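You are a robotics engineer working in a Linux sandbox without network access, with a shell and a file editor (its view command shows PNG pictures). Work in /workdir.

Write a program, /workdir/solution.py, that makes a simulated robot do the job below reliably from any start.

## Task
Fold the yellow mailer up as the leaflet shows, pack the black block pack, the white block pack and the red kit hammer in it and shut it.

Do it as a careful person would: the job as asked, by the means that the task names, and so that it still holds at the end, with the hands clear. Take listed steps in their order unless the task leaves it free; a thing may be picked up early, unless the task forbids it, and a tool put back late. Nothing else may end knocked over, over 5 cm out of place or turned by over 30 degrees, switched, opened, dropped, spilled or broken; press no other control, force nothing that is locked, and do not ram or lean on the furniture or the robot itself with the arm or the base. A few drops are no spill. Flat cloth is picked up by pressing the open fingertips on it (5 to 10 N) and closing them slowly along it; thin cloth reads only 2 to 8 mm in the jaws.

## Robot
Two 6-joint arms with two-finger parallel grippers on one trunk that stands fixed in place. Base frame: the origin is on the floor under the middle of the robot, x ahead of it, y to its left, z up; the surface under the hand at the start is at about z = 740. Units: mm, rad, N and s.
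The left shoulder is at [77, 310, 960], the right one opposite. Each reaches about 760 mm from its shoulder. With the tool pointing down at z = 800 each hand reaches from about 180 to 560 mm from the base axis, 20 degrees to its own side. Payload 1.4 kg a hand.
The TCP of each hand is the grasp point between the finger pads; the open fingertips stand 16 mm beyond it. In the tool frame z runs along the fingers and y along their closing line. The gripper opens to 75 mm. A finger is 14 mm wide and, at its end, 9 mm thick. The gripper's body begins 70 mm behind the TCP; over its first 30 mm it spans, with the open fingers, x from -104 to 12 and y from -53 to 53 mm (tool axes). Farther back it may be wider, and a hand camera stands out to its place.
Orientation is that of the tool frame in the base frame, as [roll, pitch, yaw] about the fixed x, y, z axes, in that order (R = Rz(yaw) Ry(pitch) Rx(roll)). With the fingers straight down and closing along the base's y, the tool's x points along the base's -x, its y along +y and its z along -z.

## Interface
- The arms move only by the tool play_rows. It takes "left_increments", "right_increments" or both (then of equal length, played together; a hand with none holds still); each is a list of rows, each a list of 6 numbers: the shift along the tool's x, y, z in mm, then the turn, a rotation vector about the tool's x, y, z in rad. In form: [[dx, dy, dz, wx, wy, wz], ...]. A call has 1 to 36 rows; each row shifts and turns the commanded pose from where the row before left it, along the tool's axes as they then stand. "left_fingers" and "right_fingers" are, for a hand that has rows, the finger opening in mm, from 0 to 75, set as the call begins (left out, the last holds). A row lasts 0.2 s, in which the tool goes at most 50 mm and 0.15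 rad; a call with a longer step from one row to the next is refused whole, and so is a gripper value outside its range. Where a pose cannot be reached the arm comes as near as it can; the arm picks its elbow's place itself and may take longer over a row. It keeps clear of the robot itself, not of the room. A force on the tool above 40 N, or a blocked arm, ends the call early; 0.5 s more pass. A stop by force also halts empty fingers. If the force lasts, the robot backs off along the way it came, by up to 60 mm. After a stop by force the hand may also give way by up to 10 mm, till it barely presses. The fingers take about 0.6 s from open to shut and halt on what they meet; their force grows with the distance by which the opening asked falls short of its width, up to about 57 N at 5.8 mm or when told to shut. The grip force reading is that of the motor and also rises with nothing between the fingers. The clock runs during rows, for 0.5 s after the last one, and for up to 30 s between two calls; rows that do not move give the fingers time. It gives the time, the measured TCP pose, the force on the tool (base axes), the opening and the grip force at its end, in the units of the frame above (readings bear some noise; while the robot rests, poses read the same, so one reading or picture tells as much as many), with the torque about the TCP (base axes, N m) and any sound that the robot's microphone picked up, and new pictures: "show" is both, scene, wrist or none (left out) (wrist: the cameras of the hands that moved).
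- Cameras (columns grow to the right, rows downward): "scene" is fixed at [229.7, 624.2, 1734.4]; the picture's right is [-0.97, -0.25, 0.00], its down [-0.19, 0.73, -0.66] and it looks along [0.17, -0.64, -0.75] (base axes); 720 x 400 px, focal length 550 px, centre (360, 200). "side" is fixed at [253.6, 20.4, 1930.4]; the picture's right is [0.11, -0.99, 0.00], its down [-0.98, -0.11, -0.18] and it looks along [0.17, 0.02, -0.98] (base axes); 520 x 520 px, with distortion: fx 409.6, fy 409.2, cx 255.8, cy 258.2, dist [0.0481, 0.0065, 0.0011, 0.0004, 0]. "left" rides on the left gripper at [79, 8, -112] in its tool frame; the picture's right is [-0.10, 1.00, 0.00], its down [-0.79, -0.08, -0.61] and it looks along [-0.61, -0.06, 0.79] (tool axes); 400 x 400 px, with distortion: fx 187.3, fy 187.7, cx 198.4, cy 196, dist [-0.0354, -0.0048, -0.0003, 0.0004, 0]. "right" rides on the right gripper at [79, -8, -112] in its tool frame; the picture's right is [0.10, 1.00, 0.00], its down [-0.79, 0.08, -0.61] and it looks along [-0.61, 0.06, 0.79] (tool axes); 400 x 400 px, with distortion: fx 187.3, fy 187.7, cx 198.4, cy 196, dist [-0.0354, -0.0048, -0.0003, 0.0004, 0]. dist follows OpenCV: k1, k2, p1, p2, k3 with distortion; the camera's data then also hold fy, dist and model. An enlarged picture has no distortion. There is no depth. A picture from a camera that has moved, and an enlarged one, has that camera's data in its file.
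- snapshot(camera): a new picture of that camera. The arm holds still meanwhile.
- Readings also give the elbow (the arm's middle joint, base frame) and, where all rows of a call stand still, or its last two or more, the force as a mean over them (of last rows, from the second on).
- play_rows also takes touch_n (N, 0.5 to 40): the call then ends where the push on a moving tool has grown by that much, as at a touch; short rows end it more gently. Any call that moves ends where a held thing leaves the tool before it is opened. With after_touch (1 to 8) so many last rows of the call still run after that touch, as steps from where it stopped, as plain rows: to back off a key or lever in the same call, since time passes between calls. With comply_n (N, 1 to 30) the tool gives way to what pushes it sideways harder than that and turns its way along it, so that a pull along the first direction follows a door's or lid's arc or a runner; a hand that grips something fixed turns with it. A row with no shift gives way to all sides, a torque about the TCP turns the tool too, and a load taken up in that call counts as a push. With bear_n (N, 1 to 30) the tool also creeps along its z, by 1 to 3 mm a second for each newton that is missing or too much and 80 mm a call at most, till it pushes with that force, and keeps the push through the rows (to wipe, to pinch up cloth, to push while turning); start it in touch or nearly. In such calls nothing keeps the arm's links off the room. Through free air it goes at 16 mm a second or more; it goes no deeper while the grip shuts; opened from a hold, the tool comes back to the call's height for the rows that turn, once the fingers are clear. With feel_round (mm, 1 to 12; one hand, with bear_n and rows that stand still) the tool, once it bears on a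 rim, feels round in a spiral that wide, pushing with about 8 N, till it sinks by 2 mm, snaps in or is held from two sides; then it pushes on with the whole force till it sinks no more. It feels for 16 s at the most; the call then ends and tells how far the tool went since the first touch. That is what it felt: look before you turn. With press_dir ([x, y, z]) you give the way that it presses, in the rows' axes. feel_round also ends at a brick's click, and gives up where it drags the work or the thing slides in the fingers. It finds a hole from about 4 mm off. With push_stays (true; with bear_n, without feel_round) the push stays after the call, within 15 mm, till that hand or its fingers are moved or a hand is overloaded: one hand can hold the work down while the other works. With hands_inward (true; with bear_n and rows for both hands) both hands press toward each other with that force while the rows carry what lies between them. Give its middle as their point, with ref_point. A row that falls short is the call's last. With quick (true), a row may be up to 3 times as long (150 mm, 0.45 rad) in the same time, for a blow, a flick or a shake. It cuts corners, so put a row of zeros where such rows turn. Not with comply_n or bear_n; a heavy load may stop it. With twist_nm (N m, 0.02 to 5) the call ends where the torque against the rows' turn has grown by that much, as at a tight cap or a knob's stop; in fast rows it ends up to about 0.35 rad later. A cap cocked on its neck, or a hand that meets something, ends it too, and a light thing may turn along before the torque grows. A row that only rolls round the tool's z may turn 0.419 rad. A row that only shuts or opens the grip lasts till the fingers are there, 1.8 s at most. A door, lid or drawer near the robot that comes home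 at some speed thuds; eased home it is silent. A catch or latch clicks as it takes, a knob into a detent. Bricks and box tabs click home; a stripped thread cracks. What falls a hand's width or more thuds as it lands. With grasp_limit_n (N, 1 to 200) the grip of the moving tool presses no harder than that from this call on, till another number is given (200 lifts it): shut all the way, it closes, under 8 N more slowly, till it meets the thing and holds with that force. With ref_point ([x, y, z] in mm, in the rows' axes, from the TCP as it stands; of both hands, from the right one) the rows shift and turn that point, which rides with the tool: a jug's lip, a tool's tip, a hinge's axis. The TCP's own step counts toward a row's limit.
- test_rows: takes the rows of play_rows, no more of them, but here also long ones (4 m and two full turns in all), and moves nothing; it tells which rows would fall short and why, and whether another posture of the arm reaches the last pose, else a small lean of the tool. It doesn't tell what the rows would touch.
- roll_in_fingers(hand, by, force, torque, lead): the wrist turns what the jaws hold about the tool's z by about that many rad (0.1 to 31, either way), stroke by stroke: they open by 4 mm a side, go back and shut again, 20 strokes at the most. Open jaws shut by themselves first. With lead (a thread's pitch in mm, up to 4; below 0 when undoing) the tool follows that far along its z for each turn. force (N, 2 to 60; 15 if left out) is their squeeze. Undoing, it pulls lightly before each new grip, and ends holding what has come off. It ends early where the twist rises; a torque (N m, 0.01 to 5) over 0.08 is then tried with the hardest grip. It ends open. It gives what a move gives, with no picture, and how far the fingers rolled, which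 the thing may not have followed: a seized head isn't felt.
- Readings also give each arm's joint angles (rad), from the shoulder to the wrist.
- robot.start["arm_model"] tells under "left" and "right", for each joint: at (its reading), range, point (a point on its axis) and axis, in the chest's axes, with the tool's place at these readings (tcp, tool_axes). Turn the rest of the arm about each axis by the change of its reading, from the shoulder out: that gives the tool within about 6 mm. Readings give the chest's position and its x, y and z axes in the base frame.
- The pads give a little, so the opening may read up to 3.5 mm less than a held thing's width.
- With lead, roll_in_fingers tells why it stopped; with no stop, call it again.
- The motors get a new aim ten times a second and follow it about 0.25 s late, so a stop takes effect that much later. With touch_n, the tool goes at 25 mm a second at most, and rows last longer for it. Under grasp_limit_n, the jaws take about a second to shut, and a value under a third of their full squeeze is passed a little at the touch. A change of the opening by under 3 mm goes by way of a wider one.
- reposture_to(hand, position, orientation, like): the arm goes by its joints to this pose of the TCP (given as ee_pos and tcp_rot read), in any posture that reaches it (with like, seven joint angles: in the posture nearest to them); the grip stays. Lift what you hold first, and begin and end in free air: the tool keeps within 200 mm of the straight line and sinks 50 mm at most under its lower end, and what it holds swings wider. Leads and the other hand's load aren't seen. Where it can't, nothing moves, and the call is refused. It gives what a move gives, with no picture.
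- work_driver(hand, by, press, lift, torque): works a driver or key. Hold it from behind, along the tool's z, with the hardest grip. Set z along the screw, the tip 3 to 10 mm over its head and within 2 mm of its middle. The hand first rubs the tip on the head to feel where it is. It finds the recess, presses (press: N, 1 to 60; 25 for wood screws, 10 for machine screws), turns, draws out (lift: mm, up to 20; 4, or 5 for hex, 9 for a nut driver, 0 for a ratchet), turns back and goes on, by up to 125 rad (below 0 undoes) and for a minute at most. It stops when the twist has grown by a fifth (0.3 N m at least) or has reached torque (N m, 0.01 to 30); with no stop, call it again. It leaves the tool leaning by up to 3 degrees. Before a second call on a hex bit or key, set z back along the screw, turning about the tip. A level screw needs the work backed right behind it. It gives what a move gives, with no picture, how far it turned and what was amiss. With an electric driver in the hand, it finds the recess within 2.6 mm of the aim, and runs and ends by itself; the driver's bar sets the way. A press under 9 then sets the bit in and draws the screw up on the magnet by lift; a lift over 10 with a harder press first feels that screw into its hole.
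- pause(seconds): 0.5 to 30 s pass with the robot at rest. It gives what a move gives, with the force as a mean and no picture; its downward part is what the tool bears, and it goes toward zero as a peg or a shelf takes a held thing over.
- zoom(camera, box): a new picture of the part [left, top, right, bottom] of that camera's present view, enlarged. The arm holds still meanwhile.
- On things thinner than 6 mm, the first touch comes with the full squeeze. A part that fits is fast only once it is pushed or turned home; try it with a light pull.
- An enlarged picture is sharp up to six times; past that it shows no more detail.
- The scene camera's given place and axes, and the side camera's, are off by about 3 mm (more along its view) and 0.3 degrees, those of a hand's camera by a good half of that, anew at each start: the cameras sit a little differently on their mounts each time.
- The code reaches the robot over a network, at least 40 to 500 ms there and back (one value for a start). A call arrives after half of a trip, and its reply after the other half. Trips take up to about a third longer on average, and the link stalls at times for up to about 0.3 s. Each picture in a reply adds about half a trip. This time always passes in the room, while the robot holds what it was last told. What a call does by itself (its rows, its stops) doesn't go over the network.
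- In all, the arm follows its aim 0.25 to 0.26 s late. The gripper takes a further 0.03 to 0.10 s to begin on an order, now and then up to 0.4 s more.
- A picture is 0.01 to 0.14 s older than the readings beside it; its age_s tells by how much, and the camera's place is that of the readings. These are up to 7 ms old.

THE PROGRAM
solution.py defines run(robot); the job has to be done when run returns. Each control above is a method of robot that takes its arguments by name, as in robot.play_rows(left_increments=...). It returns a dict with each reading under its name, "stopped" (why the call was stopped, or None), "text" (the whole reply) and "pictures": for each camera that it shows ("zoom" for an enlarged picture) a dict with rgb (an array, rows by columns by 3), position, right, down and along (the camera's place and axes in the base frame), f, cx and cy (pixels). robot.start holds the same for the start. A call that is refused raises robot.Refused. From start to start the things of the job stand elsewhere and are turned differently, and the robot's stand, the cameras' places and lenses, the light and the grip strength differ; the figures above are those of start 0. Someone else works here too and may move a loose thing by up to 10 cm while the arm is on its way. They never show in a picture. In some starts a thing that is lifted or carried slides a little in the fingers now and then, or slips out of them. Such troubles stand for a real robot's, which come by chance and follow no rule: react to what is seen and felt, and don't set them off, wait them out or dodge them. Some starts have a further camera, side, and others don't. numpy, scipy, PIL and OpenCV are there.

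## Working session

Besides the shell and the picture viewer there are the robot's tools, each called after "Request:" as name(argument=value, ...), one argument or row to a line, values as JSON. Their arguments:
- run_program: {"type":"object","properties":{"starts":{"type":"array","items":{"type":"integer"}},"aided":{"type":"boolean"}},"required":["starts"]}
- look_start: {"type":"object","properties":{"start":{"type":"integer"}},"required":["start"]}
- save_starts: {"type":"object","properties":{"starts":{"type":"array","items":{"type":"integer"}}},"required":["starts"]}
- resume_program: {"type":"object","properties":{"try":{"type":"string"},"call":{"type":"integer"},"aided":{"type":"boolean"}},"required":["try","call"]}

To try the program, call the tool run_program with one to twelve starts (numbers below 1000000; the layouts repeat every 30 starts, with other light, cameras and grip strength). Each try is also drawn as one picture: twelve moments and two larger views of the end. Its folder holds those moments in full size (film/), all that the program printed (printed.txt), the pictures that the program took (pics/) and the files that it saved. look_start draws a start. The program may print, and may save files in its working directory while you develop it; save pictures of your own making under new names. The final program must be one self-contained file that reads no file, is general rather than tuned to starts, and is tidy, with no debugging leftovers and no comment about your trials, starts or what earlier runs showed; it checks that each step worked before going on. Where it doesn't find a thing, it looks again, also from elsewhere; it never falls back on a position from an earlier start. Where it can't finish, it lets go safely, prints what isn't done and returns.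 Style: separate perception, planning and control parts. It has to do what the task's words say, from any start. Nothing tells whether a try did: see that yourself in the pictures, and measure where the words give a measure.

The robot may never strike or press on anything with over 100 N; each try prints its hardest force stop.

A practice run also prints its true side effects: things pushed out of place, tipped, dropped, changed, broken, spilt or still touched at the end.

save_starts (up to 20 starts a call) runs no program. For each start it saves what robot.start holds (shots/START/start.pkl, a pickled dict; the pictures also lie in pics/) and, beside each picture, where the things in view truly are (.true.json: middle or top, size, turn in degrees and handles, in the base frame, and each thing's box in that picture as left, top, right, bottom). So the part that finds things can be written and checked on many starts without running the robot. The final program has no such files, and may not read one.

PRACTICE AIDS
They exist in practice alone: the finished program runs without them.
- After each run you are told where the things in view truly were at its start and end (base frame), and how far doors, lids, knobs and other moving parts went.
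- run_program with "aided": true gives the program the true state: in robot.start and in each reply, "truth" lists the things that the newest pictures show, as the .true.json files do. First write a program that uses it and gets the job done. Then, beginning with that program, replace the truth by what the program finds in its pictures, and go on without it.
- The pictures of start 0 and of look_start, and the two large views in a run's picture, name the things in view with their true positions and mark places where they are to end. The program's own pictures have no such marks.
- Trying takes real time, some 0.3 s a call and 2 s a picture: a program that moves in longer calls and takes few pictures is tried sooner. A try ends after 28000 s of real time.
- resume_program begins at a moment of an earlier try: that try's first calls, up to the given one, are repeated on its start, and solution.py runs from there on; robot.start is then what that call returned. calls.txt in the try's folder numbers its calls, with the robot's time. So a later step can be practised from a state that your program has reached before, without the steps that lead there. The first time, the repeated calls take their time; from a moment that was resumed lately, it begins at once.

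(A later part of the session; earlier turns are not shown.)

```bash
cd /workdir/dev; sed -n 288,350p p5_moves.py; cat p7_bench.py; sed -n 1,110p p8_job.py
```

```text
def crease_tuck(angles, along, side, camera, most=122, lid=-32, depth=38):
    """Pinch the tuck and bend it over, leaning the lid back meanwhile; then bend the lid upright again."""
    reach, to, kept = PANELS["tuck"].length - depth, max(28, angles["tuck"] + 6), set_angle(most, held=True)
    over = course(angles, ("tuck", "lid"), [(to, angles["lid"]), (most, lid)])
    back = course(angles, ("tuck", "lid"), [(most, lid), (kept + 10, -10), (kept, 14), (kept, 2)], 10)[1:]

    def load(state, rest):
        frames = crease_frames(state)
        moments = {name: crease_moment(name, state[name], rest.get(name, 0)) for name in ("lid", "tuck")}
        push = (moments["lid"] - moments["tuck"]) / PANELS["lid"].length
        return holding(state, rest, ("tuck",)) + wrench(push * frames["lid"][:3, 2], frames["tuck"][:3, 3])

    there, home = (swing("tuck", part, reach, along, side, camera, [load(state, rest) for state in part], ("lid",))
                   for part, rest in ((over, {}), (back, {"tuck": kept, "lid": -6})))
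    there.hold = SETTING
    return (seize(angles, "tuck", to, depth, along, side, camera, least=60) + [there, home]
            + let_go(home.ways[-1], 40, depth + 15, ("tuck",)))


def fold_wing(angles, side, lean, pitch, along, most=126, reach=44, opening=66):
    """Push a wing of the lid round with one finger, then squeeze it flat against the lid, so that it stays upright.

    The lid gives way at first, and must be back up when the wing nears the rim."""
    s, name = SIDES[side], f"{side} wing"
    rest, lid = angles.get(name, 0), angles.get("lid", 0)
    touch = (name, "lid")

    def way(angle, pushing=True):
        give = np.interp(angle - rest, (0, 15, 45, 80, 105), (6, 24, 20, 4, 0)) if pushing and rest < 30 else 0
        rotation = rot_y(-pitch * np.clip(1 - angle / 110, 0, 1)) @ rot_x(-s * lean) @ DOWN @ rot_z(90 * s)
        state = dict(angles, lid=lid + give, **{name: angle})
        moments = {name: crease_moment(name, angle, rest), "lid": 5 * give} if pushing else None
        way = push_way(state, name, reach, -s * along, rotation, moments, -np.sign(rotation[0, 1]) * (opening / 2 + 4), 4)
        way.angles = dict(state, lid=lid + give / 2)
        return way

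    start = shifted(way(rest, False).pose, -19 * crease_frames(angles)[name][:3, 2])
    there = [way(a) for a in np.linspace(rest, most, 20)]
    beside = shifted(start, 26 * crease_frames(angles)[name][:3, 0])
    end = there[-1].pose
    shut = shifted(end, (crease_frames(angles)["lid"][0, 3] - 3 - end[0, 3], 0, 0))
    free = shifted(end, (0, s * 45, 0))
    return [Step("over", [Way(backed(beside, 40), angles=angles), Way(backed(beside, 20)), Way(beside), Way(start)], opening),
            Step("push", there, opening, touch=touch),
            Step("squeeze", [Way(shut, angles=dict(angles, **{name: 175}))], 0, 6, grip=200, pace=6, touch=touch, rows=7),
            Step("open", [Way(end, angles=there[-1].angles)], opening, pace=6, touch=touch),
            Step("away", [Way(free, angles=dict(angles, **{name: 95})), Way(backed(free, 30))], opening, touch=touch)]


def tipping(side, degrees=12):
    """The turn that lifts one side's flap off the table."""
    return hinge((0, -SIDES[side] * 108, 0), (SIDES[side], 0, 0), degrees)


def roll_wall(angles, side, height, tilt=24, along=-8, low=50):
    """Push a side flap up and over the ears from below, then straddle it and squeeze its tabs into their slots."""
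    s = SIDES[side]
    names = [f"{side} {part}" for part in ("outer", "top", "inner")]
    touch = (*names, f"{side} front ear", f"{side} back ear")

    def way(outer, top, inner, lean, opening, pushing=1.0):


# ---------------------------------------------------------------- control: two hands at one mailer

OTHER = {"left": "right", "right": "left"}
PARK = {"left": frame(rot_y(-10) @ DOWN, (330, 360, 980)), "right": frame(rot_y(-10) @ DOWN, (330, -500, 980))}
TABLE_POINTS = np.array([(x, y) for x in (350, 530) for y in (-260, -80, 100, 280, 420)])


class Bench:
    """Joins what is seen, planned and done: it keeps the picture of the mailer true while the hands work on it."""

    def __init__(self, robot):
        self.sight = Sight()
        self.arms = Arms(robot, self.sight.errors)
        self.first_views = [self.arms.view(*entry) for entry in robot.start["pictures"].items()]
        self.mounts = {view.hand: view.mount for view in self.first_views}
        self.fixed_cameras = [name for name in robot.start["pictures"] if name not in HANDS]
        self.clutter, self.holder, self.worked, self.lying = None, None, set(), {}

    @property
    def place(self):
        return self.sight.place

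    @property
    def angles(self):
        return self.sight.angles

    def expect(self, angles):
        """Note the angles that creases should have by now; those that change will be measured with more care."""
        self.worked.update(name for name, angle in angles.items() if abs(angle - self.angles[name]) > 4)
        self.sight.angles = {**self.angles, **angles}

    def room(self, hand):
        return Room(self.sight.errors[hand], self.place, self.angles, self.clutter, self.arms.balls(OTHER[hand]))

    def go(self, hand, pose, opening=None, cargo=NO_BALLS):
        if gap(self.arms.aim(hand), pose) < (1, 1) and opening is None:
            return
        width = self.arms.width(hand)
        stations = self.room(hand).route(self.arms.aim(hand), pose, width, width if opening is None else opening, cargo)
        if stations is None:
            raise Trouble(f"the {hand} hand finds no free way")
        self.arms.glide(hand, stations, opening)

    def park(self, hand):
        if self.holder == hand:
            self.release(hand)
        self.go(hand, PARK[hand])

    def plan(self, room, make, seeds, strides, enough=8):
        """The steps that `make` gives for the values, near some seeds, that leave room enough."""
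        steps = make(*search(lambda *values: room.score(make(*values)), seeds, strides, enough)[0])
        least, what, step = min(room.margins(steps))
        if least < -4:
            raise Trouble(f"the {room.hand} hand has no room for '{step}' because of {what}")
        return steps

    def play(self, **steps):
        for way in (way for step in steps.values() for way in step.ways if way.angles):
            self.expect(way.angles)
        self.arms.play(self.place, **steps)

    def perform(self, hand, steps, approach=True):
        if approach:
            self.go(hand, self.place @ steps[0].ways[0].pose, steps[0].fingers)
        for step in steps:
            self.play(**{hand: step})

    def attempt(self, hand, make, seeds, strides, enough=8):
        self.perform(hand, self.plan(self.room(hand), make, seeds, strides, enough))

    def steer(self, lead, direction, limits, extra=0.0, **steps):
        """Play steps in short stretches, and let one hand push harder along a direction for as long as it lags."""
        for first in [*range(0, len(steps[lead].ways), 3), -1]:
            parts = {hand: Step(step.name, step.ways[first:][:3]) for hand, step in steps.items()}
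            along = direction(parts[lead].ways[-1].angles)
            parts[lead].ways = [Way(way.pose, way.load + wrench(extra * along, way.pose[:3, 3]), way.angles)
                                for way in parts[lead].ways]
            self.play(**parts)
            extra = np.clip(extra + 0.8 * self.arms.shortfall(lead, self.place[:3, :3] @ along), *limits)
        return extra

    def stance(self, hand):
        """Where a hand is told to be and what it puts on, in the mailer's frame."""
        return Way(inverse(self.place) @ self.arms.aim(hand), move_wrench(inverse(self.place), self.arms.load[hand]))

    def hold(self, hand, to, side=32):
        """Hold the box down by its front wall, with that wall at this angle and the fingers slanted by about `side`."""
        if self.holder != hand:
            self.park(OTHER[hand])
            self.attempt(hand, partial(hold_front_wall, self.angles, hand, to), [(side,)], (2,), 0)
            self.holder, pose = hand, self.stance(hand).pose
            self.play(**{hand: Step("press", [Way(pose, pressing(5, pose[:3, 3]))], holds=ON_CARD)})

    def carry(self, hand, target):
        """Slide the mailer to another place by the panel that a hand holds."""
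        stance, grip = self.stance(hand), inverse(self.place) @ self.arms.tip(hand)
        moves = [blend(np.eye(4), inverse(self.place) @ target, share) for share in np.linspace(0, 1, 8)]
        shift = (moves[-1] @ stance.pose - stance.pose)[:3, 3]
        pull = (1.2 - 0.3 * stance.load[2]) * shift / max(np.linalg.norm(shift), 15)
        ways = [Way(move @ stance.pose, move_wrench(move, stance.load)) for move in moves]
        ways = [Way(way.pose, way.load + wrench(pull, way.pose[:3, 3])) for way in ways[1:]] + ways[-1:]
        try:
            self.play(**{hand: Step("carry", ways, holds=(0.5, 12))})
        finally:
            self.sight.place = on_table(self.arms.tip(hand) @ inverse(grip))

    @contextmanager
    def tilted(self, tilt):
        """While this lasts, the holding hand keeps the box tilted so, and does not press it down."""
        level = self.stance(self.holder)
        self.play(**{self.holder: Step("tip", [Way(level.pose), Way(tilt @ level.pose)], pace=6, holds=ON_CARD)})
        yield
        self.play(**{self.holder: Step("level", [Way(level.pose), level], pace=6, holds=ON_CARD)})

    @property
    def carrying_tilt(self):
        """While the held box has its left flap out, that flap has to pass over what lies beside it."""
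        return tipping("left", 9 if self.holder and not self.sight.locked else 0)

    def move_box(self, target):
        if max(gap(self.place, target) / np.array([6, 2])) > 1:
            with self.tilted(self.carrying_tilt):
                self.carry(self.holder, target)

    def release(self, hand, opening=50):
        self.holder = None
        self.perform(hand, let_go(self.stance(hand), opening), approach=False)

    def lift_off(self, hand):
        pose = self.stance(hand).pose
        self.play(**{hand: Step("off", [Way(shifted(pose, z * UP)) for z in (0, 12, 60)])})

    def withdraw(self):
        """After trouble: stop pushing, let go, and take both hands away from the mailer."""
        self.expect({name: max(self.sight.measured[name], set_angle(self.angles[name])) for name in self.worked})
        for hand in sorted(HANDS, key=lambda hand: hand == self.holder):
            if self.room(hand).clearance(solve_joints(hand, self.arms.aim(hand)[None])[0], self.arms.width(hand)) < 12:
                with suppress(Trouble):
                    width = self.arms.width(hand)
                    self.arms.follow({hand: [Way(self.arms.tip(hand))]}, least=3,
                                     **{hand + "_fingers": min(75.0, width + 25 * (width > 0.5))})
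                    self.arms.follow({hand: [Way(pose) for pose in self.room(hand).way_out(self.arms.aim(hand), self.arms.width(hand))]})
            with suppress(Trouble):
                self.go(hand, PARK[hand])
        self.holder = None

    def picture_from(self, hand, pose):
        if self.room(hand).reach(pose) < 9:
            raise Trouble(f"the {hand} hand cannot reach its viewpoint")
        self.go(hand, pose, 75)
        return self.arms.snapshot(hand)

    def view_over(self, point):
        """A picture from the left hand that looks down on a point."""
        pose = overhead_view(self.room("left"), self.mounts["left"], self.arms.aim("left"), np.array(point))
        if pose is None:
            raise Trouble("the left hand cannot look there")
        return self.picture_from("left", pose)

    def spot(self, name):
        """Find an item: where it lay last, or else anywhere on the table. Its neighbours are noted anew too."""
        item, last = ITEMS[name], self.lying[name][:2, 3]
        for middle in [last, *sorted(TABLE_POINTS, key=lambda point: np.linalg.norm(point - last))]:
            with suppress(Trouble):
                view = self.view_over((*middle, BOARD))
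                pose, fit = item.find(view, BOARD, middle, 130)
                if fit > 0.7 * item.sure and np.linalg.norm(pose[:2, 3] - middle) > 40:
                    view = self.view_over(pose[:3, 3])
                    pose, fit = item.find(view, BOARD, pose[:2, 3], 40)
                if fit > item.sure:
                    for other in list(ITEMS)[list(ITEMS).index(name) + 1:]:
                        found, fit = ITEMS[other].find(view, BOARD, self.lying[other][:2, 3], 100)
                        if fit > ITEMS[other].sure:
                            self.lying[other] = found
                    self.lying[name] = pose
                    return pose
        raise Trouble(f"the {name} is not to be found")

    def look(self, hand, count=2):
        """Measure the mailer's place and creases with a hand's camera; look for it farther off if it is not where expected."""
        for shift in (0, 60, 150):
            if shift:
                views = views + [self.arms.snapshot(camera) for camera in self.fixed_cameras]
                self.sight.place = locate(views, self.place, self.angles, shift, shift / 3)
            expected = self.sight.loosened(self.worked)
            poses = telling_views(self.room(hand), self.mounts[hand], self.arms.aim(hand), expected.mailer_variance(), count)
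            views = [self.picture_from(hand, pose) for pose in poses]
            if views and self.sight.measure(views, self.worked):
                self.worked = set()
                return
        raise Trouble("the mailer cannot be made out")


# ---------------------------------------------------------------- the job

PATIENCE = 900
WALL_PLACES = [(410, -260, 28), (410, -290, 28), (405, -235, 28)]
FLAP_PLACES = {"left": (400, -255, -10), "right": (400, -150, -10)}
LID_PLACE = table_place(395, -95, 0)
SMALL_MOVES = [(0, -30, 0), (0, 30, 0), (-22, 0, 0), (22, 0, 0), (0, 0, -9), (0, 0, 9)]
SLANTS = {"left": 32, "right": 43}
EAR_PUSHES = {
    "front": ([(110, 20, 15, 74, 30, 0), (116, 46, 240, 74, 45, 180), (100, 30, 180, 90, 45, 180), (100, 5, 0, 74, 30, 0)],
              (16, 8, 20) * 2),
    "back": ([(108, 58, 110, 118, 68, 90), (106, 36, 92, 118, 66, 88), (88, 24, 68, 118, 70, 90)], (16, 8, 20, 12, 8, 4)),
}


class Unfinished(Exception):
    """A part of the job that could not be done."""


class Job(Bench):
    """The leaflet's steps, with the packing before those of the lid. Each step is measured, and tried again if it falls short."""

    def __init__(self, robot):
        super().__init__(robot)
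        self.post, self.deadline = None, 0

    def stages(self):
        return {
            "finding the mailer": self.survey,
            "bringing the blank into reach": self.bring_into_reach,
            "folding up the front wall": self.fold_front_wall,
            "folding up the back wall": self.fold_back_wall,
            **{f"folding the {side} ears in": partial(self.fold_ears, side) for side in ("right", "left")},
            **{f"rolling the {side} wall into its slots": partial(self.fold_flap, side) for side in ("left", "right")},
            **{"packing the " + name: partial(self.pack, name) for name in ITEMS},
            "folding the lid's wings and tuck": self.fold_lid,
            "shutting the lid": self.shut,
        }

    def carry_out(self, stage):
        """Carry out a stage. Each looks at the state first, so after trouble it can simply begin anew."""
        self.deadline = self.arms.reply["time"] + PATIENCE
        for tries_left in (3, 2, 1, 0):
            try:
                return stage()
            except Trouble as trouble:
                if not tries_left:
                    raise
                print("Trouble:", trouble)
                self.withdraw()

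    def achieve(self, done, action, hand):
        """Act until the goal is met; `hand` looks at the outcome each time."""
        while not done():
            if self.arms.reply["time"] > self.deadline:
                raise Unfinished("all tries fell short")
            try:
                action()
                self.look(hand)
            except Trouble as trouble:
                self.recover(trouble, hand)

    def recover(self, trouble, hand):
        print("Trouble:", trouble)
        self.withdraw()
        try:
            self.look(hand, 3)
        except Trouble:
            self.park(hand)
            self.look(OTHER[hand], 3)

    def fold(self, name, least, action, hand):
        self.achieve(lambda: self.angles[name] >= least, action, hand)

    def rooms_at(self, place, work, carrier=None):
        """The room left to the card on its way to a place, and to the hands in their work there."""
        grip = self.stance(carrier).pose if carrier else None
        margins = [margin for hand, angles, steps in work
                   for margin in self.room(hand).changed(place=place, arm=NO_BALLS, angles=angles).margins(steps)]
        return [room for room, *_ in margins] + [self.room(carrier or "right").sliding(place, grip, self.carrying_tilt)]

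    def best_place(self, seeds, work, carrier=None, strides=(16, 16, 4)):
        """A place near one of the seeds where the card stands free and there is room for the hands' work."""
        def score(*values):
            astray = np.linalg.norm((np.array(seeds) - values) * (1, 0.5, 5), axis=1).min()
            return min(soft_least(self.rooms_at(table_place(*values), work, carrier)), 4) - 0.04 * astray

        return table_place(*search(score, seeds, strides, 4, rounds=3)[0])

    def attempt(self, hand, make, seeds, strides, enough=8):
        """Plan and play steps. Where they lack room while the other hand holds the box, that hand first moves it."""
        def room_at(place):
            room = self.room(hand).changed(place=place, arm=NO_BALLS)
            best = search(lambda *values: room.score(make(*values)), seeds, strides, 4, rounds=2)[1]
            return min(best, *self.rooms_at(place, [], self.holder))

        for moves_left in (2, 1, 0):
            try:
                steps = self.plan(self.room(hand), make, seeds, strides, enough)
            except Trouble:
                if not moves_left or self.holder != OTHER[hand]:
                    raise
                here = np.array([*self.place[:2, 3], heading(self.place)])
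                self.move_box(max((table_place(*here + change) for change in SMALL_MOVES), key=room_at))
                self.post = None
                self.look(hand)
            else:
                return self.perform(hand, steps)
```

```bash
cd /workdir; ls -lt --time-style=full-iso runs | head -40
```

```text
total 880
drwxr-xr-x 4 agent agent 4096 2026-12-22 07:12:31.796360174 +0000 104_start160
drwxr-xr-x 4 agent agent 4096 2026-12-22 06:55:58.196325930 +0000 104_start52
drwxr-xr-x 4 agent agent 4096 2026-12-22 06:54:03.656321983 +0000 104_start59
drwxr-xr-x 4 agent agent 4096 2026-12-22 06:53:09.060320101 +0000 104_start151
drwxr-xr-x 4 agent agent 4096 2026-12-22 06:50:47.440315220 +0000 104_start161
drwxr-xr-x 4 agent agent 4096 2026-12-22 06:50:03.252313697 +0000 104_start154
drwxr-xr-x 4 agent agent 4096 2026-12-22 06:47:50.956309138 +0000 104_start156
drwxr-xr-x 4 agent agent 4096 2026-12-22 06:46:53.836307169 +0000 104_start152
drwxr-xr-x 4 agent agent 4096 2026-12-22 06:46:29.416306327 +0000 104_start150
drwxr-xr-x 4 agent agent 4096 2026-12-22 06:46:21.792306065 +0000 104_start153
drwxr-xr-x 4 agent agent 4096 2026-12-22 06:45:57.572305230 +0000 104_start157
drwxr-xr-x 4 agent agent 4096 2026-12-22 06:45:40.816304652 +0000 104_start159
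drwxr-xr-x 4 agent agent 4096 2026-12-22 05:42:59.608175025 +0000 102_start155
drwxr-xr-x 4 agent agent 4096 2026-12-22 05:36:51.636162343 +0000 102_start27
drwxr-xr-x 4 agent agent 4096 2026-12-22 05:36:43.284162055 +0000 102_start22
drwxr-xr-x 4 agent agent 4096 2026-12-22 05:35:00.400158509 +0000 102_start24
drwxr-xr-x 4 agent agent 4096 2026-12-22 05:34:57.988158426 +0000 102_start23
drwxr-xr-x 4 agent agent 4096 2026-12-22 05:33:59.248156402 +0000 102_start21
drwxr-xr-x 4 agent agent 4096 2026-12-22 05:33:44.356155888 +0000 102_start158
drwxr-xr-x 4 agent agent 4096 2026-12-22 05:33:08.536154654 +0000 102_start25
drwxr-xr-x 4 agent agent 4096 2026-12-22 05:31:51.676152005 +0000 102_start20
drwxr-xr-x 4 agent agent 4096 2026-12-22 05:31:44.780151767 +0000 102_start28
drwxr-xr-x 4 agent agent 4096 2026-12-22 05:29:42.332147547 +0000 102_start26
drwxr-xr-x 4 agent agent 4096 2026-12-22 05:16:54.824121096 +0000 102_start29
drwxr-xr-x 4 agent agent 4096 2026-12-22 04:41:54.852048721 +0000 101_start130
drwxr-xr-x 4 agent agent 4096 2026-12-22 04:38:26.072041526 +0000 101_start133
drwxr-xr-x 4 agent agent 4096 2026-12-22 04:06:30.791975517 +0000 101_start125
drwxr-xr-x 4 agent agent 4096 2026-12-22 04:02:06.731966416 +0000 101_start138
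drwxr-xr-x 4 agent agent 4096 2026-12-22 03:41:39.051924105 +0000 100_start133
drwxr-xr-x 4 agent agent 4096 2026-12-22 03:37:11.919914899 +0000 100_start128
drwxr-xr-x 4 agent agent 4096 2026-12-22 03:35:16.935910936 +0000 100_start130
drwxr-xr-x 4 agent agent 4096 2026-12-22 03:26:34.155892919 +0000 100_start134
drwxr-xr-x 4 agent agent 4096 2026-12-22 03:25:04.907889843 +0000 100_start120
drwxr-xr-x 4 agent agent 4096 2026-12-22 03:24:27.103888540 +0000 100_start136
drwxr-xr-x 4 agent agent 4096 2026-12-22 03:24:11.331887996 +0000 100_start129
drwxr-xr-x 4 agent agent 4096 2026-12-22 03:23:20.435886242 +0000 100_start132
drwxr-xr-x 4 agent agent 4096 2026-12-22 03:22:45.943885053 +0000 100_start135
drwxr-xr-x 4 agent agent 4096 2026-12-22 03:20:52.955881159 +0000 100_start138
drwxr-xr-x 4 agent agent 4096 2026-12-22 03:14:22.195867692 +0000 100_start122
```

```bash
cd /workdir/dev; cat p6_arms.py; cat p1_card.py; ls; cat r160.py
```

```text
# ---------------------------------------------------------------- control

class Trouble(Exception):
    """A step did not go as planned."""


class Slipped(Trouble):
    """The robot stopped because something went out from between the fingers."""


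class Arms:
    """Moves the fingertips along true poses in the base frame, allowing for the arms' errors and softness."""

    def __init__(self, robot, errors):
        self.robot, self.reply, self.errors, self.heard = robot, robot.start, errors, ""
        self.command = {hand: read_tip(self.reply, hand) for hand in HANDS}
        self.load = {hand: NO_LOAD for hand in HANDS}
        self.adrift = set()

    def call(self, control, **arguments):
        try:
            reply = getattr(self.robot, control)(**arguments)
        except self.robot.Refused as refusal:
            raise Trouble(str(refusal)) from refusal
        if "time" in reply:
            self.reply = reply
            self.heard += "".join(line for line in reply["text"].splitlines() if line.startswith("heard"))
        return reply

    def joints(self, hand):
        return read_joints(self.reply, hand)

    def tip(self, hand):
        return self.errors[hand].true_tip(self.joints(hand))

    def width(self, hand):
        return self.reply[hand + "_width"]

    def balls(self, hand):
        return arm_balls(hand, self.joints(hand) + self.errors[hand].zeros, self.width(hand))

    def view(self, camera, picture):
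        """A picture that was taken just now, made ready for measuring."""
        arms = np.vstack([arm_balls(hand, self.joints(hand), self.width(hand)) if hand == camera else self.balls(hand)
                          for hand in HANDS])
        if camera not in HANDS:
            return View(picture, arms)
        view = View(picture, arms, camera, self.joints(camera), read_tip(self.reply, camera))
        view.camera = self.errors[camera].true_camera(view.joints, view.mount)
        return view

    def snapshot(self, camera):
        return self.view(camera, self.call("snapshot", camera=camera)["pictures"][camera])

    def aim(self, hand):
        """The true pose that the hand is told to hold, less the lead that makes its load."""
        joints = solve_joints(hand, self.command[hand])[0]
        bend = np.zeros(6)
        for _ in range(3):
            bend = joint_bends(hand, joints - bend + self.errors[hand].zeros, self.load[hand])
        return self.errors[hand].true_tip(joints - bend)

    def shortfall(self, hand, direction):
        """The further force along a direction that would bring the fingertips level with their aim."""
        return direction @ (self.aim(hand) - self.tip(hand))[:3, 3] / (direction @ compliance(hand, self.joints(hand)) @ direction)

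    def follow(self, paths, pace=10, least=1, **options):
        """Play ways, given in the base frame, for one hand or for both in step; raises Trouble where the robot stops."""
        last, poses = [Way(self.aim(hand), self.load[hand]) for hand in paths], {hand: [] for hand in paths}
        for ways in zip(*paths.values()):
            strides = np.max([(*gap(a.pose, b.pose), np.linalg.norm(b.load[:3] - a.load[:3])) for a, b in zip(last, ways)], 0)
            count = int(np.ceil(max(*strides / (pace, 6.5, 2), 0.1)))
            for hand, a, b in zip(paths, last, ways):
                for share in np.arange(1, count + 1) / count:
                    joints = self.errors[hand].motor_joints(blend(a.pose, b.pose, share), a.load + share * (b.load - a.load))
                    poses[hand].append(forward(hand, joints))
                self.load[hand] = b.load
            last = ways
        self.send({hand: rows + rows[-1:] * (least - len(rows)) for hand, rows in poses.items()}, **options)

    def send(self, poses, **options):
        """Play commanded poses as rows; a step that is too long for one row is split."""
        pairs = {hand: list(zip([self.command[hand], *rows], rows)) for hand, rows in poses.items()}
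        splits = np.max([[1 + int(max(np.divide(gap(*pair), (46, 8.4)))) for pair in rows] for rows in pairs.values()], 0)
        poses = {hand: [blend(*pair, part / count) for pair, count in zip(rows, splits) for part in range(1, count + 1)]
                 for hand, rows in pairs.items()}
        for first in range(0, splits.sum(), 36):
            increments, ends = {}, {}
            for hand, row_poses in poses.items():
                chain = [self.command[hand], *row_poses[first:first + 36]]
                changes = [TIP @ inverse(a) @ b @ inverse(TIP) for a, b in zip(chain, chain[1:])]
                increments[hand + "_increments"] = [[float(x) for x in (*change[:3, 3], *rotvec(change))] for change in changes]
                ends[hand] = chain[-1]
            reply = self.call("play_rows", **increments, **options)
            self.command.update(ends)
            if "out of reach" in reply["text"]:
                self.adrift.update(poses)
            if reply["stopped"]:
                self.adrift.update(HANDS)
                for hand in HANDS:
                    self.command[hand], self.load[hand] = read_tip(reply, hand), NO_LOAD
                raise (Slipped if "left the tool" in reply["stopped"] else Trouble)(reply["stopped"])

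    def realign(self, hand):
        """In free air: where the robot's commanded pose may have parted from the one kept here, make them one again."""
        distance, angle = gap(self.command[hand], read_tip(self.reply, hand))
        if hand in self.adrift or distance > 9 or angle > 3:
            if distance > 25:
                self.command[hand] = read_tip(self.reply, hand)
            pose = self.command[hand] @ inverse(TIP)
            self.call("reposture_to", hand=hand, position=pose[:3, 3].tolist(), like=list(self.reply[hand + "_joint angles"]),
                      orientation=Rotation.from_matrix(pose[:3, :3]).as_euler("xyz").tolist())
            self.adrift.discard(hand)

    def play(self, place, **steps):
        """Carry out a step, planned in the frame `place`, for one hand or one for each, and check how it ends."""
        options, paths = {}, {}
        for hand, step in steps.items():
            paths[hand] = [Way(place @ way.pose, move_wrench(place, way.load)) for way in step.ways]
            if step.fingers is not None:
                options[hand + "_fingers"] = float(step.fingers)
            if step.grip:
                options["grasp_limit_n"] = step.grip
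        timing = min(step.pace for step in steps.values()), max(step.rows for step in steps.values())
        ends = {hand: paths[hand][-1:] if hand in paths else [Way(self.aim(hand), self.load[hand])] for hand in HANDS}
        try:
            self.follow(paths, *timing, **options)
        except Slipped:
            if any(step.holds for step in steps.values()):
                raise
            self.follow(ends, *timing, **options)
        for hand, step in steps.items():
            if step.holds and not step.holds[0] < self.width(hand) < step.holds[1]:
                raise Trouble(f"the {hand} fingers do not hold what they should")
            if gap(self.aim(hand), self.tip(hand))[0] > step.slack:
                raise Trouble(f"the {hand} hand is held back")
            if step.hold:
                self.call("pause", seconds=step.hold)

    def glide(self, hand, stations, opening=None):
        """Go through free air by the joints, past stations given as true poses."""
        joints, poses = solve_joints(hand, self.command[hand])[0], []
        for station in stations:
            target = self.errors[hand].motor_joints(station, NO_LOAD)
            fine = [forward(hand, q) for q in np.linspace(joints, target, 9)]
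            strides = np.array([gap(a, b) for a, b in zip(fine, fine[1:])]).max(0) * 8
            count = int(np.ceil(max(strides[0] / 35, strides[1] / 7.5, 0.1)))
            poses += [forward(hand, q) for q in np.linspace(joints, target, count + 1)[1:]]
            joints = target
        self.load[hand] = NO_LOAD
        self.send({hand: poses}, **({} if opening is None else {hand + "_fingers": float(opening)}))
        self.realign(hand)


# ---------------------------------------------------------------- the mailer's shape
# Mailer frame: origin on the table under the floor's middle, x toward the lid, y to the left.

TABLE = 740.0
CARD = 2.8
SIDES = {"left": 1, "right": -1}


def table_place(x, y, yaw):
    return frame(rot_z(yaw), (x, y, TABLE))


def on_table(pose):
    return table_place(*pose[:2, 3], heading(pose))


class Panel:
    """A flat piece of the blank. Its own frame sits on its crease: x points away from the crease, z is up."""

    def __init__(self, parent, crease, outward, outline):
        self.parent = parent
        along = np.array([*outward, 0.0])
        self.flat = frame(np.array([along, np.cross(UP, along), UP]).T, (*crease, CARD / 2))
        corners = apply(inverse(self.flat), [(*p, CARD / 2) for p in outline])
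        edges = np.roll(corners, -1, 0) - corners
        self.corners = corners if np.cross(corners, edges)[:, 2].sum() > 0 else corners[::-1]
        edges = np.roll(self.corners, -1, 0) - self.corners
        self.normals = np.cross(edges, UP) / np.linalg.norm(edges, axis=1)[:, None]
        self.offsets = (self.normals * self.corners).sum(1)
        self.length = self.corners[:, 0].max()
        self.stiffness = 0.0274 * np.ptp(self.corners[abs(self.corners[:, 0]) < 1, 1]) if parent else 0

    def distance(self, points):
        """Distance from the card's surface of points given in the panel's frame."""
        outside = np.maximum((points @ self.normals.T - self.offsets).max(-1), 0)
        return np.hypot(outside, np.maximum(abs(points[..., 2]) - CARD / 2, 0))


def _panels():
    def both(half):
        return half + [(u, -v) for u, v in half[::-1]]

    panels = {
        "floor": Panel(None, (0, 0), (1, 0), both([(-66.5, 108), (66.5, 108)])),
        "front": Panel("floor", (-66.5, 0), (-1, 0), both([(-66.5, 106), (-137.7, 106)])),
        "back": Panel("floor", (66.5, 0), (1, 0), both([(66.5, 105.5), (137.5, 105.5)])),
        "lid": Panel("back", (137.5, 0), (1, 0), both([(137.5, 98), (267.3, 98)])),
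        "tuck": Panel("lid", (267.3, 0), (1, 0),
                      both([(267.3, 92.7), (310, 92.7), (319, 91), (326, 86), (330.7, 79), (332.5, 70)])),
    }
    ear = [(135.5, 106), (133, 143), (119.5, 167.5), (74, 167.5), (69.7, 163.5), (69.7, 106)]
    wing = [(142, 98), (142, 104), (144.5, 113), (152.5, 128), (171, 145), (194.5, 159), (239, 159), (260, 98)]
    for side, s in SIDES.items():
        def add(name, parent, crease, outline):
            panels[f"{side} {name}"] = Panel(parent, (crease[0], s * crease[1]), (0, s), [(u, s * v) for u, v in outline])

        add("front ear", "front", (-66.5, 106), [(-u, v) for u, v in ear])
        add("back ear", "back", (66.5, 106), ear)
        add("wing", "lid", (137.5, 98), wing)
        add("outer", "floor", (0, 108), [(-68.2, 108), (-68.2, 180.2), (68.2, 180.2), (68.2, 108)])
        add("top", f"{side} outer", (0, 180.2), [(-64, 180.2), (-64, 186), (64, 186), (64, 180.2)])
        add("inner", f"{side} top", (0, 186), [(-64, 186), (-61, 255.3), (61, 255.3), (64, 186)])
    return panels


PANELS = _panels()


@lru_cache(4000)
def _crease_frames(angles):
    frames = {}
    for (name, panel), angle in zip(PANELS.items(), angles):
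        base = frames[panel.parent] @ inverse(PANELS[panel.parent].flat) if panel.parent else np.eye(4)
        c, s = cos(angle), sin(angle)
        frames[name] = base @ panel.flat @ frame([[c, 0, -s], [0, 1, 0], [s, 0, c]])
    return frames


def crease_frames(angles):
    """Every panel's frame in the mailer frame, for crease angles in degrees (flat where none is given)."""
    return _crease_frames(tuple(angles.get(name, 0) for name in PANELS))


def set_angle(most, held=False):
    """The angle that a crease keeps after it was folded this far; it keeps more if it was held there for a while."""
    return max(0.0, (0.654 if held else 0.557) * most - 7)


def crease_moment(name, angle, kept=0.0):
    """The moment (N mm) that holds a crease at this angle, if it has kept the angle `kept` so far."""
    elastic = max(12.6, 7 + 0.443 * abs(angle))
    return PANELS[name].stiffness * np.clip(angle - kept, -elastic, elastic)
__pycache__
a22.py
a29.py
b22.py
base0.py
calib1.pkl
calib1.py
calib2.py
calib3.py
cam.py
geo.py
lg.sh
mk.sh
mock.py
mocks.sh
mont.py
old
p0_geometry.py
p1_card.py
p2_sight.py
p3_things.py
p4_room.py
p5_moves.py
p6_arms.py
p7_bench.py
p8_job.py
p9_run.py
planx.py
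r160.py
show.sh
sub.py
x_dev.py
x_exp.py
exec(open('/workdir/dev/planx.py').read())
from PIL import Image
D='/workdir/runs/104_start160/pics/'
st=pickle.load(open('/workdir/shots/40/start.pkl','rb'))
def pic(n):
    p=json.load(open(D+n+'.json')); p={k:np.array(v) if k in('position','right','down','along') else v for k,v in p.items()}; p['rgb']=np.array(Image.open(D+n+'.png').convert('RGB')); return p
def given(p): return frame(pointing(p['along'],p['right']),p['position'])
mount={h:inverse(read_tip(st,h))@given(st['pictures'][h]) for h in HANDS}
def view(n):
    p=pic(n); h=n.split('_')[1]; tip=given(p)@inverse(mount[h]); j=solve_joints(h,tip)[0]
    return View(p,arm_balls(h,j,75),h,j,tip)
names=sorted((f[:-4] for f in os.listdir(D) if f.endswith(('left.png','right.png'))),key=lambda n:int(n.split('_')[0]))
S=Sight(); S.place=table_place(441,-199,-6); S.doubt(5,2,.02,dict.fromkeys(CREASES,.3))
print(sum(S.learn(view(n)) for n in names[6:31])); S.anchor()
lk={f"{s} {e} ear":90 for s in HANDS for e in ('front','back')}
for s in HANDS: lk.update({f"{s} outer":90,f"{s} top":84,f"{s} inner":96})
S.angles={**S.angles,'back':91,'front':90,'lid':0,'tuck':68,'left wing':92,'right wing':92,**lk}; S.locked=set(lk); S.place=table_place(395,-95,0)
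late=[n for n in names if int(n.split('_')[0])>=558]; groups=[]
for n in late:
    if groups and int(n.split('_')[0])-int(groups[-1][-1].split('_')[0])<6: groups[-1].append(n)
    else: groups.append([n])
for i,g in enumerate(groups[:8]):
    if i==1: S.angles['lid']=45
    ok=S.measure([view(n) for n in g],{'lid','tuck'})
    print(g[0],ok,'%.2f'%S.share,np.round([*S.place[:2,3],heading(S.place)],1),{n:round(S.angles[n]) for n in('back','lid','tuck','left wing','right wing','front')},flush=True)
print(np.round(S.errors['left'].values,1),np.round(S.errors['right'].values,1))
```

```bash
cd /workdir; sed -n 535,640p runs/104_start160/calls.txt | cut -c1-170; cat runs/104_start160/printed.txt | head -20; sed -n 110,150p dev/p8_job.py; cat dev/p9_run.py dev/planx.py; ls shots | tr '\n' ' '
```

```text
535 1393.1 s play_rows
536 1394.0 s play_rows
537 1395.7 s play_rows
538 1399.6 s play_rows
539 1401.5 s play_rows
540 1403.3 s play_rows
541 1404.8 s play_rows
542 1406.1 s play_rows
543 1407.0 s play_rows
544 1408.3 s play_rows
545 1409.6 s play_rows
546 1410.4 s play_rows
547 1413.4 s play_rows
548 1414.8 s play_rows
549 1418.1 s play_rows
550 1421.8 s play_rows
551 1424.4 s play_rows
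552 1424.5 s snapshot
553 1427.9 s play_rows
554 1428.1 s snapshot
555 1434.2 s play_rows
556 1435.9 s play_rows
557 1437.4 s play_rows
558 1438.3 s play_rows
559 1439.1 s play_rows
560 1440.8 s play_rows
561 1444.7 s play_rows
562 1446.6 s play_rows
563 1448.5 s play_rows
564 1450.0 s play_rows
565 1451.2 s play_rows
566 1452.5 s play_rows
567 1453.8 s play_rows
568 1454.8 s play_rows
569 1456.5 s play_rows
570 1458.6 s play_rows
571 1462.8 s play_rows
572 1464.3 s play_rows
573 1466.4 s play_rows
574 1470.3 s play_rows
575 1474.3 s play_rows
576 1474.5 s snapshot
577 1477.2 s play_rows
578 1477.4 s snapshot
579 1479.8 s play_rows
580 1480.0 s snapshot
581 1487.2 s play_rows
582 1488.9 s play_rows
583 1490.4 s play_rows
584 1491.3 s play_rows
585 1492.1 s play_rows
586 1493.8 s play_rows
587 1497.7 s play_rows
588 1499.4 s play_rows
589 1501.3 s play_rows
590 1502.8 s play_rows
591 1504.1 s play_rows
592 1505.4 s play_rows
593 1506.2 s play_rows
594 1507.1 s play_rows
595 1508.4 s play_rows
596 1509.3 s play_rows
597 1510.2 s play_rows
598 1513.3 s play_rows
599 1514.8 s play_rows
600 1518.1 s play_rows
601 1521.9 s play_rows
602 1527.2 s play_rows
603 1527.3 s snapshot
604 1531.5 s play_rows
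605 1531.7 s snapshot
606 1537.4 s play_rows
607 1539.1 s play_rows
608 1540.6 s play_rows
609 1541.4 s play_rows
610 1542.3 s play_rows
611 1544.0 s play_rows
612 1548.1 s play_rows
613 1550.0 s play_rows
614 1551.9 s play_rows
615 1553.4 s play_rows
616 1554.7 s play_rows
617 1555.9 s play_rows
618 1557.2 s play_rows
619 1559.1 s play_rows
620 1561.3 s play_rows
621 1565.6 s play_rows
622 1567.1 s play_rows
623 1569.4 s play_rows
624 1573.1 s play_rows
625 1576.8 s play_rows
626 1576.9 s snapshot
627 1579.8 s play_rows
628 1579.9 s snapshot
629 1585.6 s play_rows
630 1585.7 s snapshot
631 1597.5 s play_rows
632 1599.2 s play_rows
633 1600.7 s play_rows
634 1601.6 s play_rows
635 1602.5 s play_rows
636 1604.1 s play_rows
637 1608.1 s play_rows
638 1609.8 s play_rows
639 1611.6 s play_rows
640 1613.1 s play_rows
Done at 118 s: finding the mailer.
Done at 270 s: bringing the blank into reach.
Done at 398 s: folding up the front wall.
Done at 476 s: folding up the back wall.
Done at 606 s: folding the right ears in.
Done at 730 s: folding the left ears in.
Done at 887 s: rolling the left wall into its slots.
Done at 981 s: rolling the right wall into its slots.
Done at 1050 s: packing the black block pack.
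Done at 1095 s: packing the white block pack.
Done at 1137 s: packing the red kit hammer.
Done at 1299 s: folding the lid's wings and tuck.
Trouble: the left hand is held back
Trouble: the left hand is held back
Trouble: the left hand is held back
Trouble: the left hand is held back
Trouble: the left hand is held back
Trouble: the left hand is held back
Stopped: all tries fell short. Not done: shutting the lid.
                return self.perform(hand, steps)

    def survey(self):
        """Find the blank, learn the arms' errors from pictures of it, and map what else is on the table."""
        views = list(self.first_views)
        for hand, stations in (("right", (15, -30)), ("left", (15, 45))):
            for swing in stations:
                self.arms.glide(hand, [station(hand, swing, 320, 1030, 18)])
                views.append(self.arms.snapshot(hand))
            self.arms.glide(hand, [PARK[hand]])
        self.sight.find_blank(views, BEFORE_HANDS, 240, 60)
        over_board, fitting = views[-2:], 0
        self.clutter = Clutter(views, self.place)
        for hand in ("right", "left"):
            for pose in varied_views(self.room(hand), self.mounts[hand], 13):
                with suppress(Trouble):
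                    views.append(self.picture_from(hand, pose))
                    fitting += self.sight.learn(views[-1])
            self.park(hand)
        if fitting < 6:
            raise Trouble("the blank is not to be found")
        self.sight.anchor()
        for view in views:
            self.sight.aim_camera(view)
        self.clutter = Clutter(views, self.place)
        for name, item in ITEMS.items():
            self.lying[name] = max((item.find(view, BOARD, (470, 200), 230) for view in over_board), key=lambda found: found[1])[0]

    def lift_flap(self, name, make, seeds, strides):
        """Span a flap. The outer finger pushes the blank a little, so its edge is where that finger is."""
        over, touch, slide, press, *lift = self.plan(self.room("right"), partial(make, self.angles), seeds, strides)
        outward = crease_frames({})[name][:3, 0]
        self.perform("right", [over, touch])
        self.steer("right", lambda state: -outward, (0, 7), 2, right=slide)
        pushed = outward @ (inverse(self.place) @ self.arms.tip("right") - press.ways[0].pose)[:3, 3]
        self.sight.place = self.place @ frame(origin=min(pushed, 0) * outward)
        self.perform("right", [press, *lift], approach=False)

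    def wall_work(self, both=True):
        """The main steps that are left of folding both walls, or the next wall alone, for judging a place."""
        flat = dict(self.angles, **{BACK_EAR: 45, "back": min(self.angles["back"], 38)})


def run(robot):
    job = Job(robot)
    stages = job.stages()
    try:
        for name, stage in list(stages.items()):
            job.carry_out(stage)
            del stages[name]
            print(f"Done at {job.arms.reply['time']:.0f} s: {name}.")
    except (Trouble, Unfinished, ValueError) as reason:
        print(f"Stopped: {reason}. Not done: {', '.join(stages)}.")
    job.withdraw()
import glob,os,pickle,time,sys,json
os.chdir('/tmp')
exec(''.join(open(f).read() for f in sorted(glob.glob('/workdir/dev/p[0-9]_*.py'))))
np.set_printoptions(precision=1,suppress=True,linewidth=200)
def MM(x,y,yaw): return frame(rot_z(yaw),(x,y,740))
def brief(o,n=2): return ' | '.join('%d %s@%s'%x for x in sorted(o)[:n])
def draw(S,v,k=1):
    im=cv2.resize((v.picture['rgb']*(.6+.4*v.clear[...,None])).astype(np.uint8),None,fx=k,fy=k,interpolation=cv2.INTER_CUBIC)
    c=Contours(panel_poses(S.place,S.angles),v.camera[:3,3]); c.project(v); o,p=c.find(v,3)
    for uv,f,s,oo,pp,g in zip(c.pixels,c.free,c.shown,o,p,c.gain):
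        if s: cv2.circle(im,[int(x) for x in (uv+.5)*k],1,((0,160,0) if f else (0,0,255)) if pp>(.1 if f else .06) and abs(oo)<2*np.hypot(.5/g,.7) else (255,0,0),-1)
    return im
def sheet(ims,cols,name='/workdir/pics/m.png'):
    ims=ims+[0*ims[0]]*(-len(ims)%cols); cv2.imwrite(name,np.vstack([np.hstack(ims[i:i+cols]) for i in range(0,len(ims),cols)])[...,::-1])
def load_survey(run):
    raw,T,G=pickle.load(open(f'/workdir/runs/{run}/survey.pkl','rb')); return [View(*r) for r in raw],T,G
def short(n): return ''.join(w[0] for w in n.split()) if ' ' in n else n[0].upper()
def unplain(d):
    S=Sight(); vars(S).update(d); S.angles=dict(S.angles); S.errors={h:ArmErrors(h,v) for h,v in d['ev'].items()}; return S
def load_look(f,i=0):
    got,M,A=pickle.load(open(f,'rb')); pre,raw,worked,_=got[i]
    return unplain(pre),[View(*r) for r in raw],worked,M,A
def looks(*runs): return [f for r in runs for f in sorted(glob.glob(f'/workdir/runs/{r}/look*.pkl'),key=lambda f:(f.split('/')[-2],int(f.split('look')[-1][:-4])))]
class Rb: pass
def job(run,call):
    """A Job restored from a saved state, for planning offline."""
    j,si,c,a=pickle.load(open(f'/workdir/runs/{run}/s{call}.pkl','rb')); J=Job.__new__(Job); vars(J).update(j); J.sight=unplain(si)
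    J.clutter=Clutter.__new__(Clutter); vars(J.clutter).update(c); J.arms=Arms.__new__(Arms); vars(J.arms).update(a); J.arms.errors=J.sight.errors; return J
def profile(room,step,every=1):
    for w in step.ways[::every]:
        j=solve_joints(room.hand,(room.place@w.pose)[None])[0]; b=arm_balls(room.hand,j,step.width); bl=moved_balls(inverse(room.place),b)[0]; fr=crease_frames(w.angles or room.angles)
        g=sorted(((p.distance(apply(inverse(fr[n]),bl[:,:3]))-bl[:,3]).min(),short(n),(p.distance(apply(inverse(fr[n]),bl[:,:3]))-bl[:,3]).argmin()) for n,p in PANELS.items() if n not in step.touch)[:2]
        yield w,' '.join('%s %.0f #%d'%(n,d,i) for d,n,i in g)+' table %.0f clut %.0f reach %.0f'%((bl[:,2]-bl[:,3]).min(),room.clutter.gap(b),room.reach(room.place@w.pose))
0 1 10 11 12 13 14 15 16 17 18 19 2 22 24 25 29 3 30 31 32 33 34 35 36 37 38 39 4 40 41 42 43 44 45 46 47 48 49 5 6 7 8 9 
```

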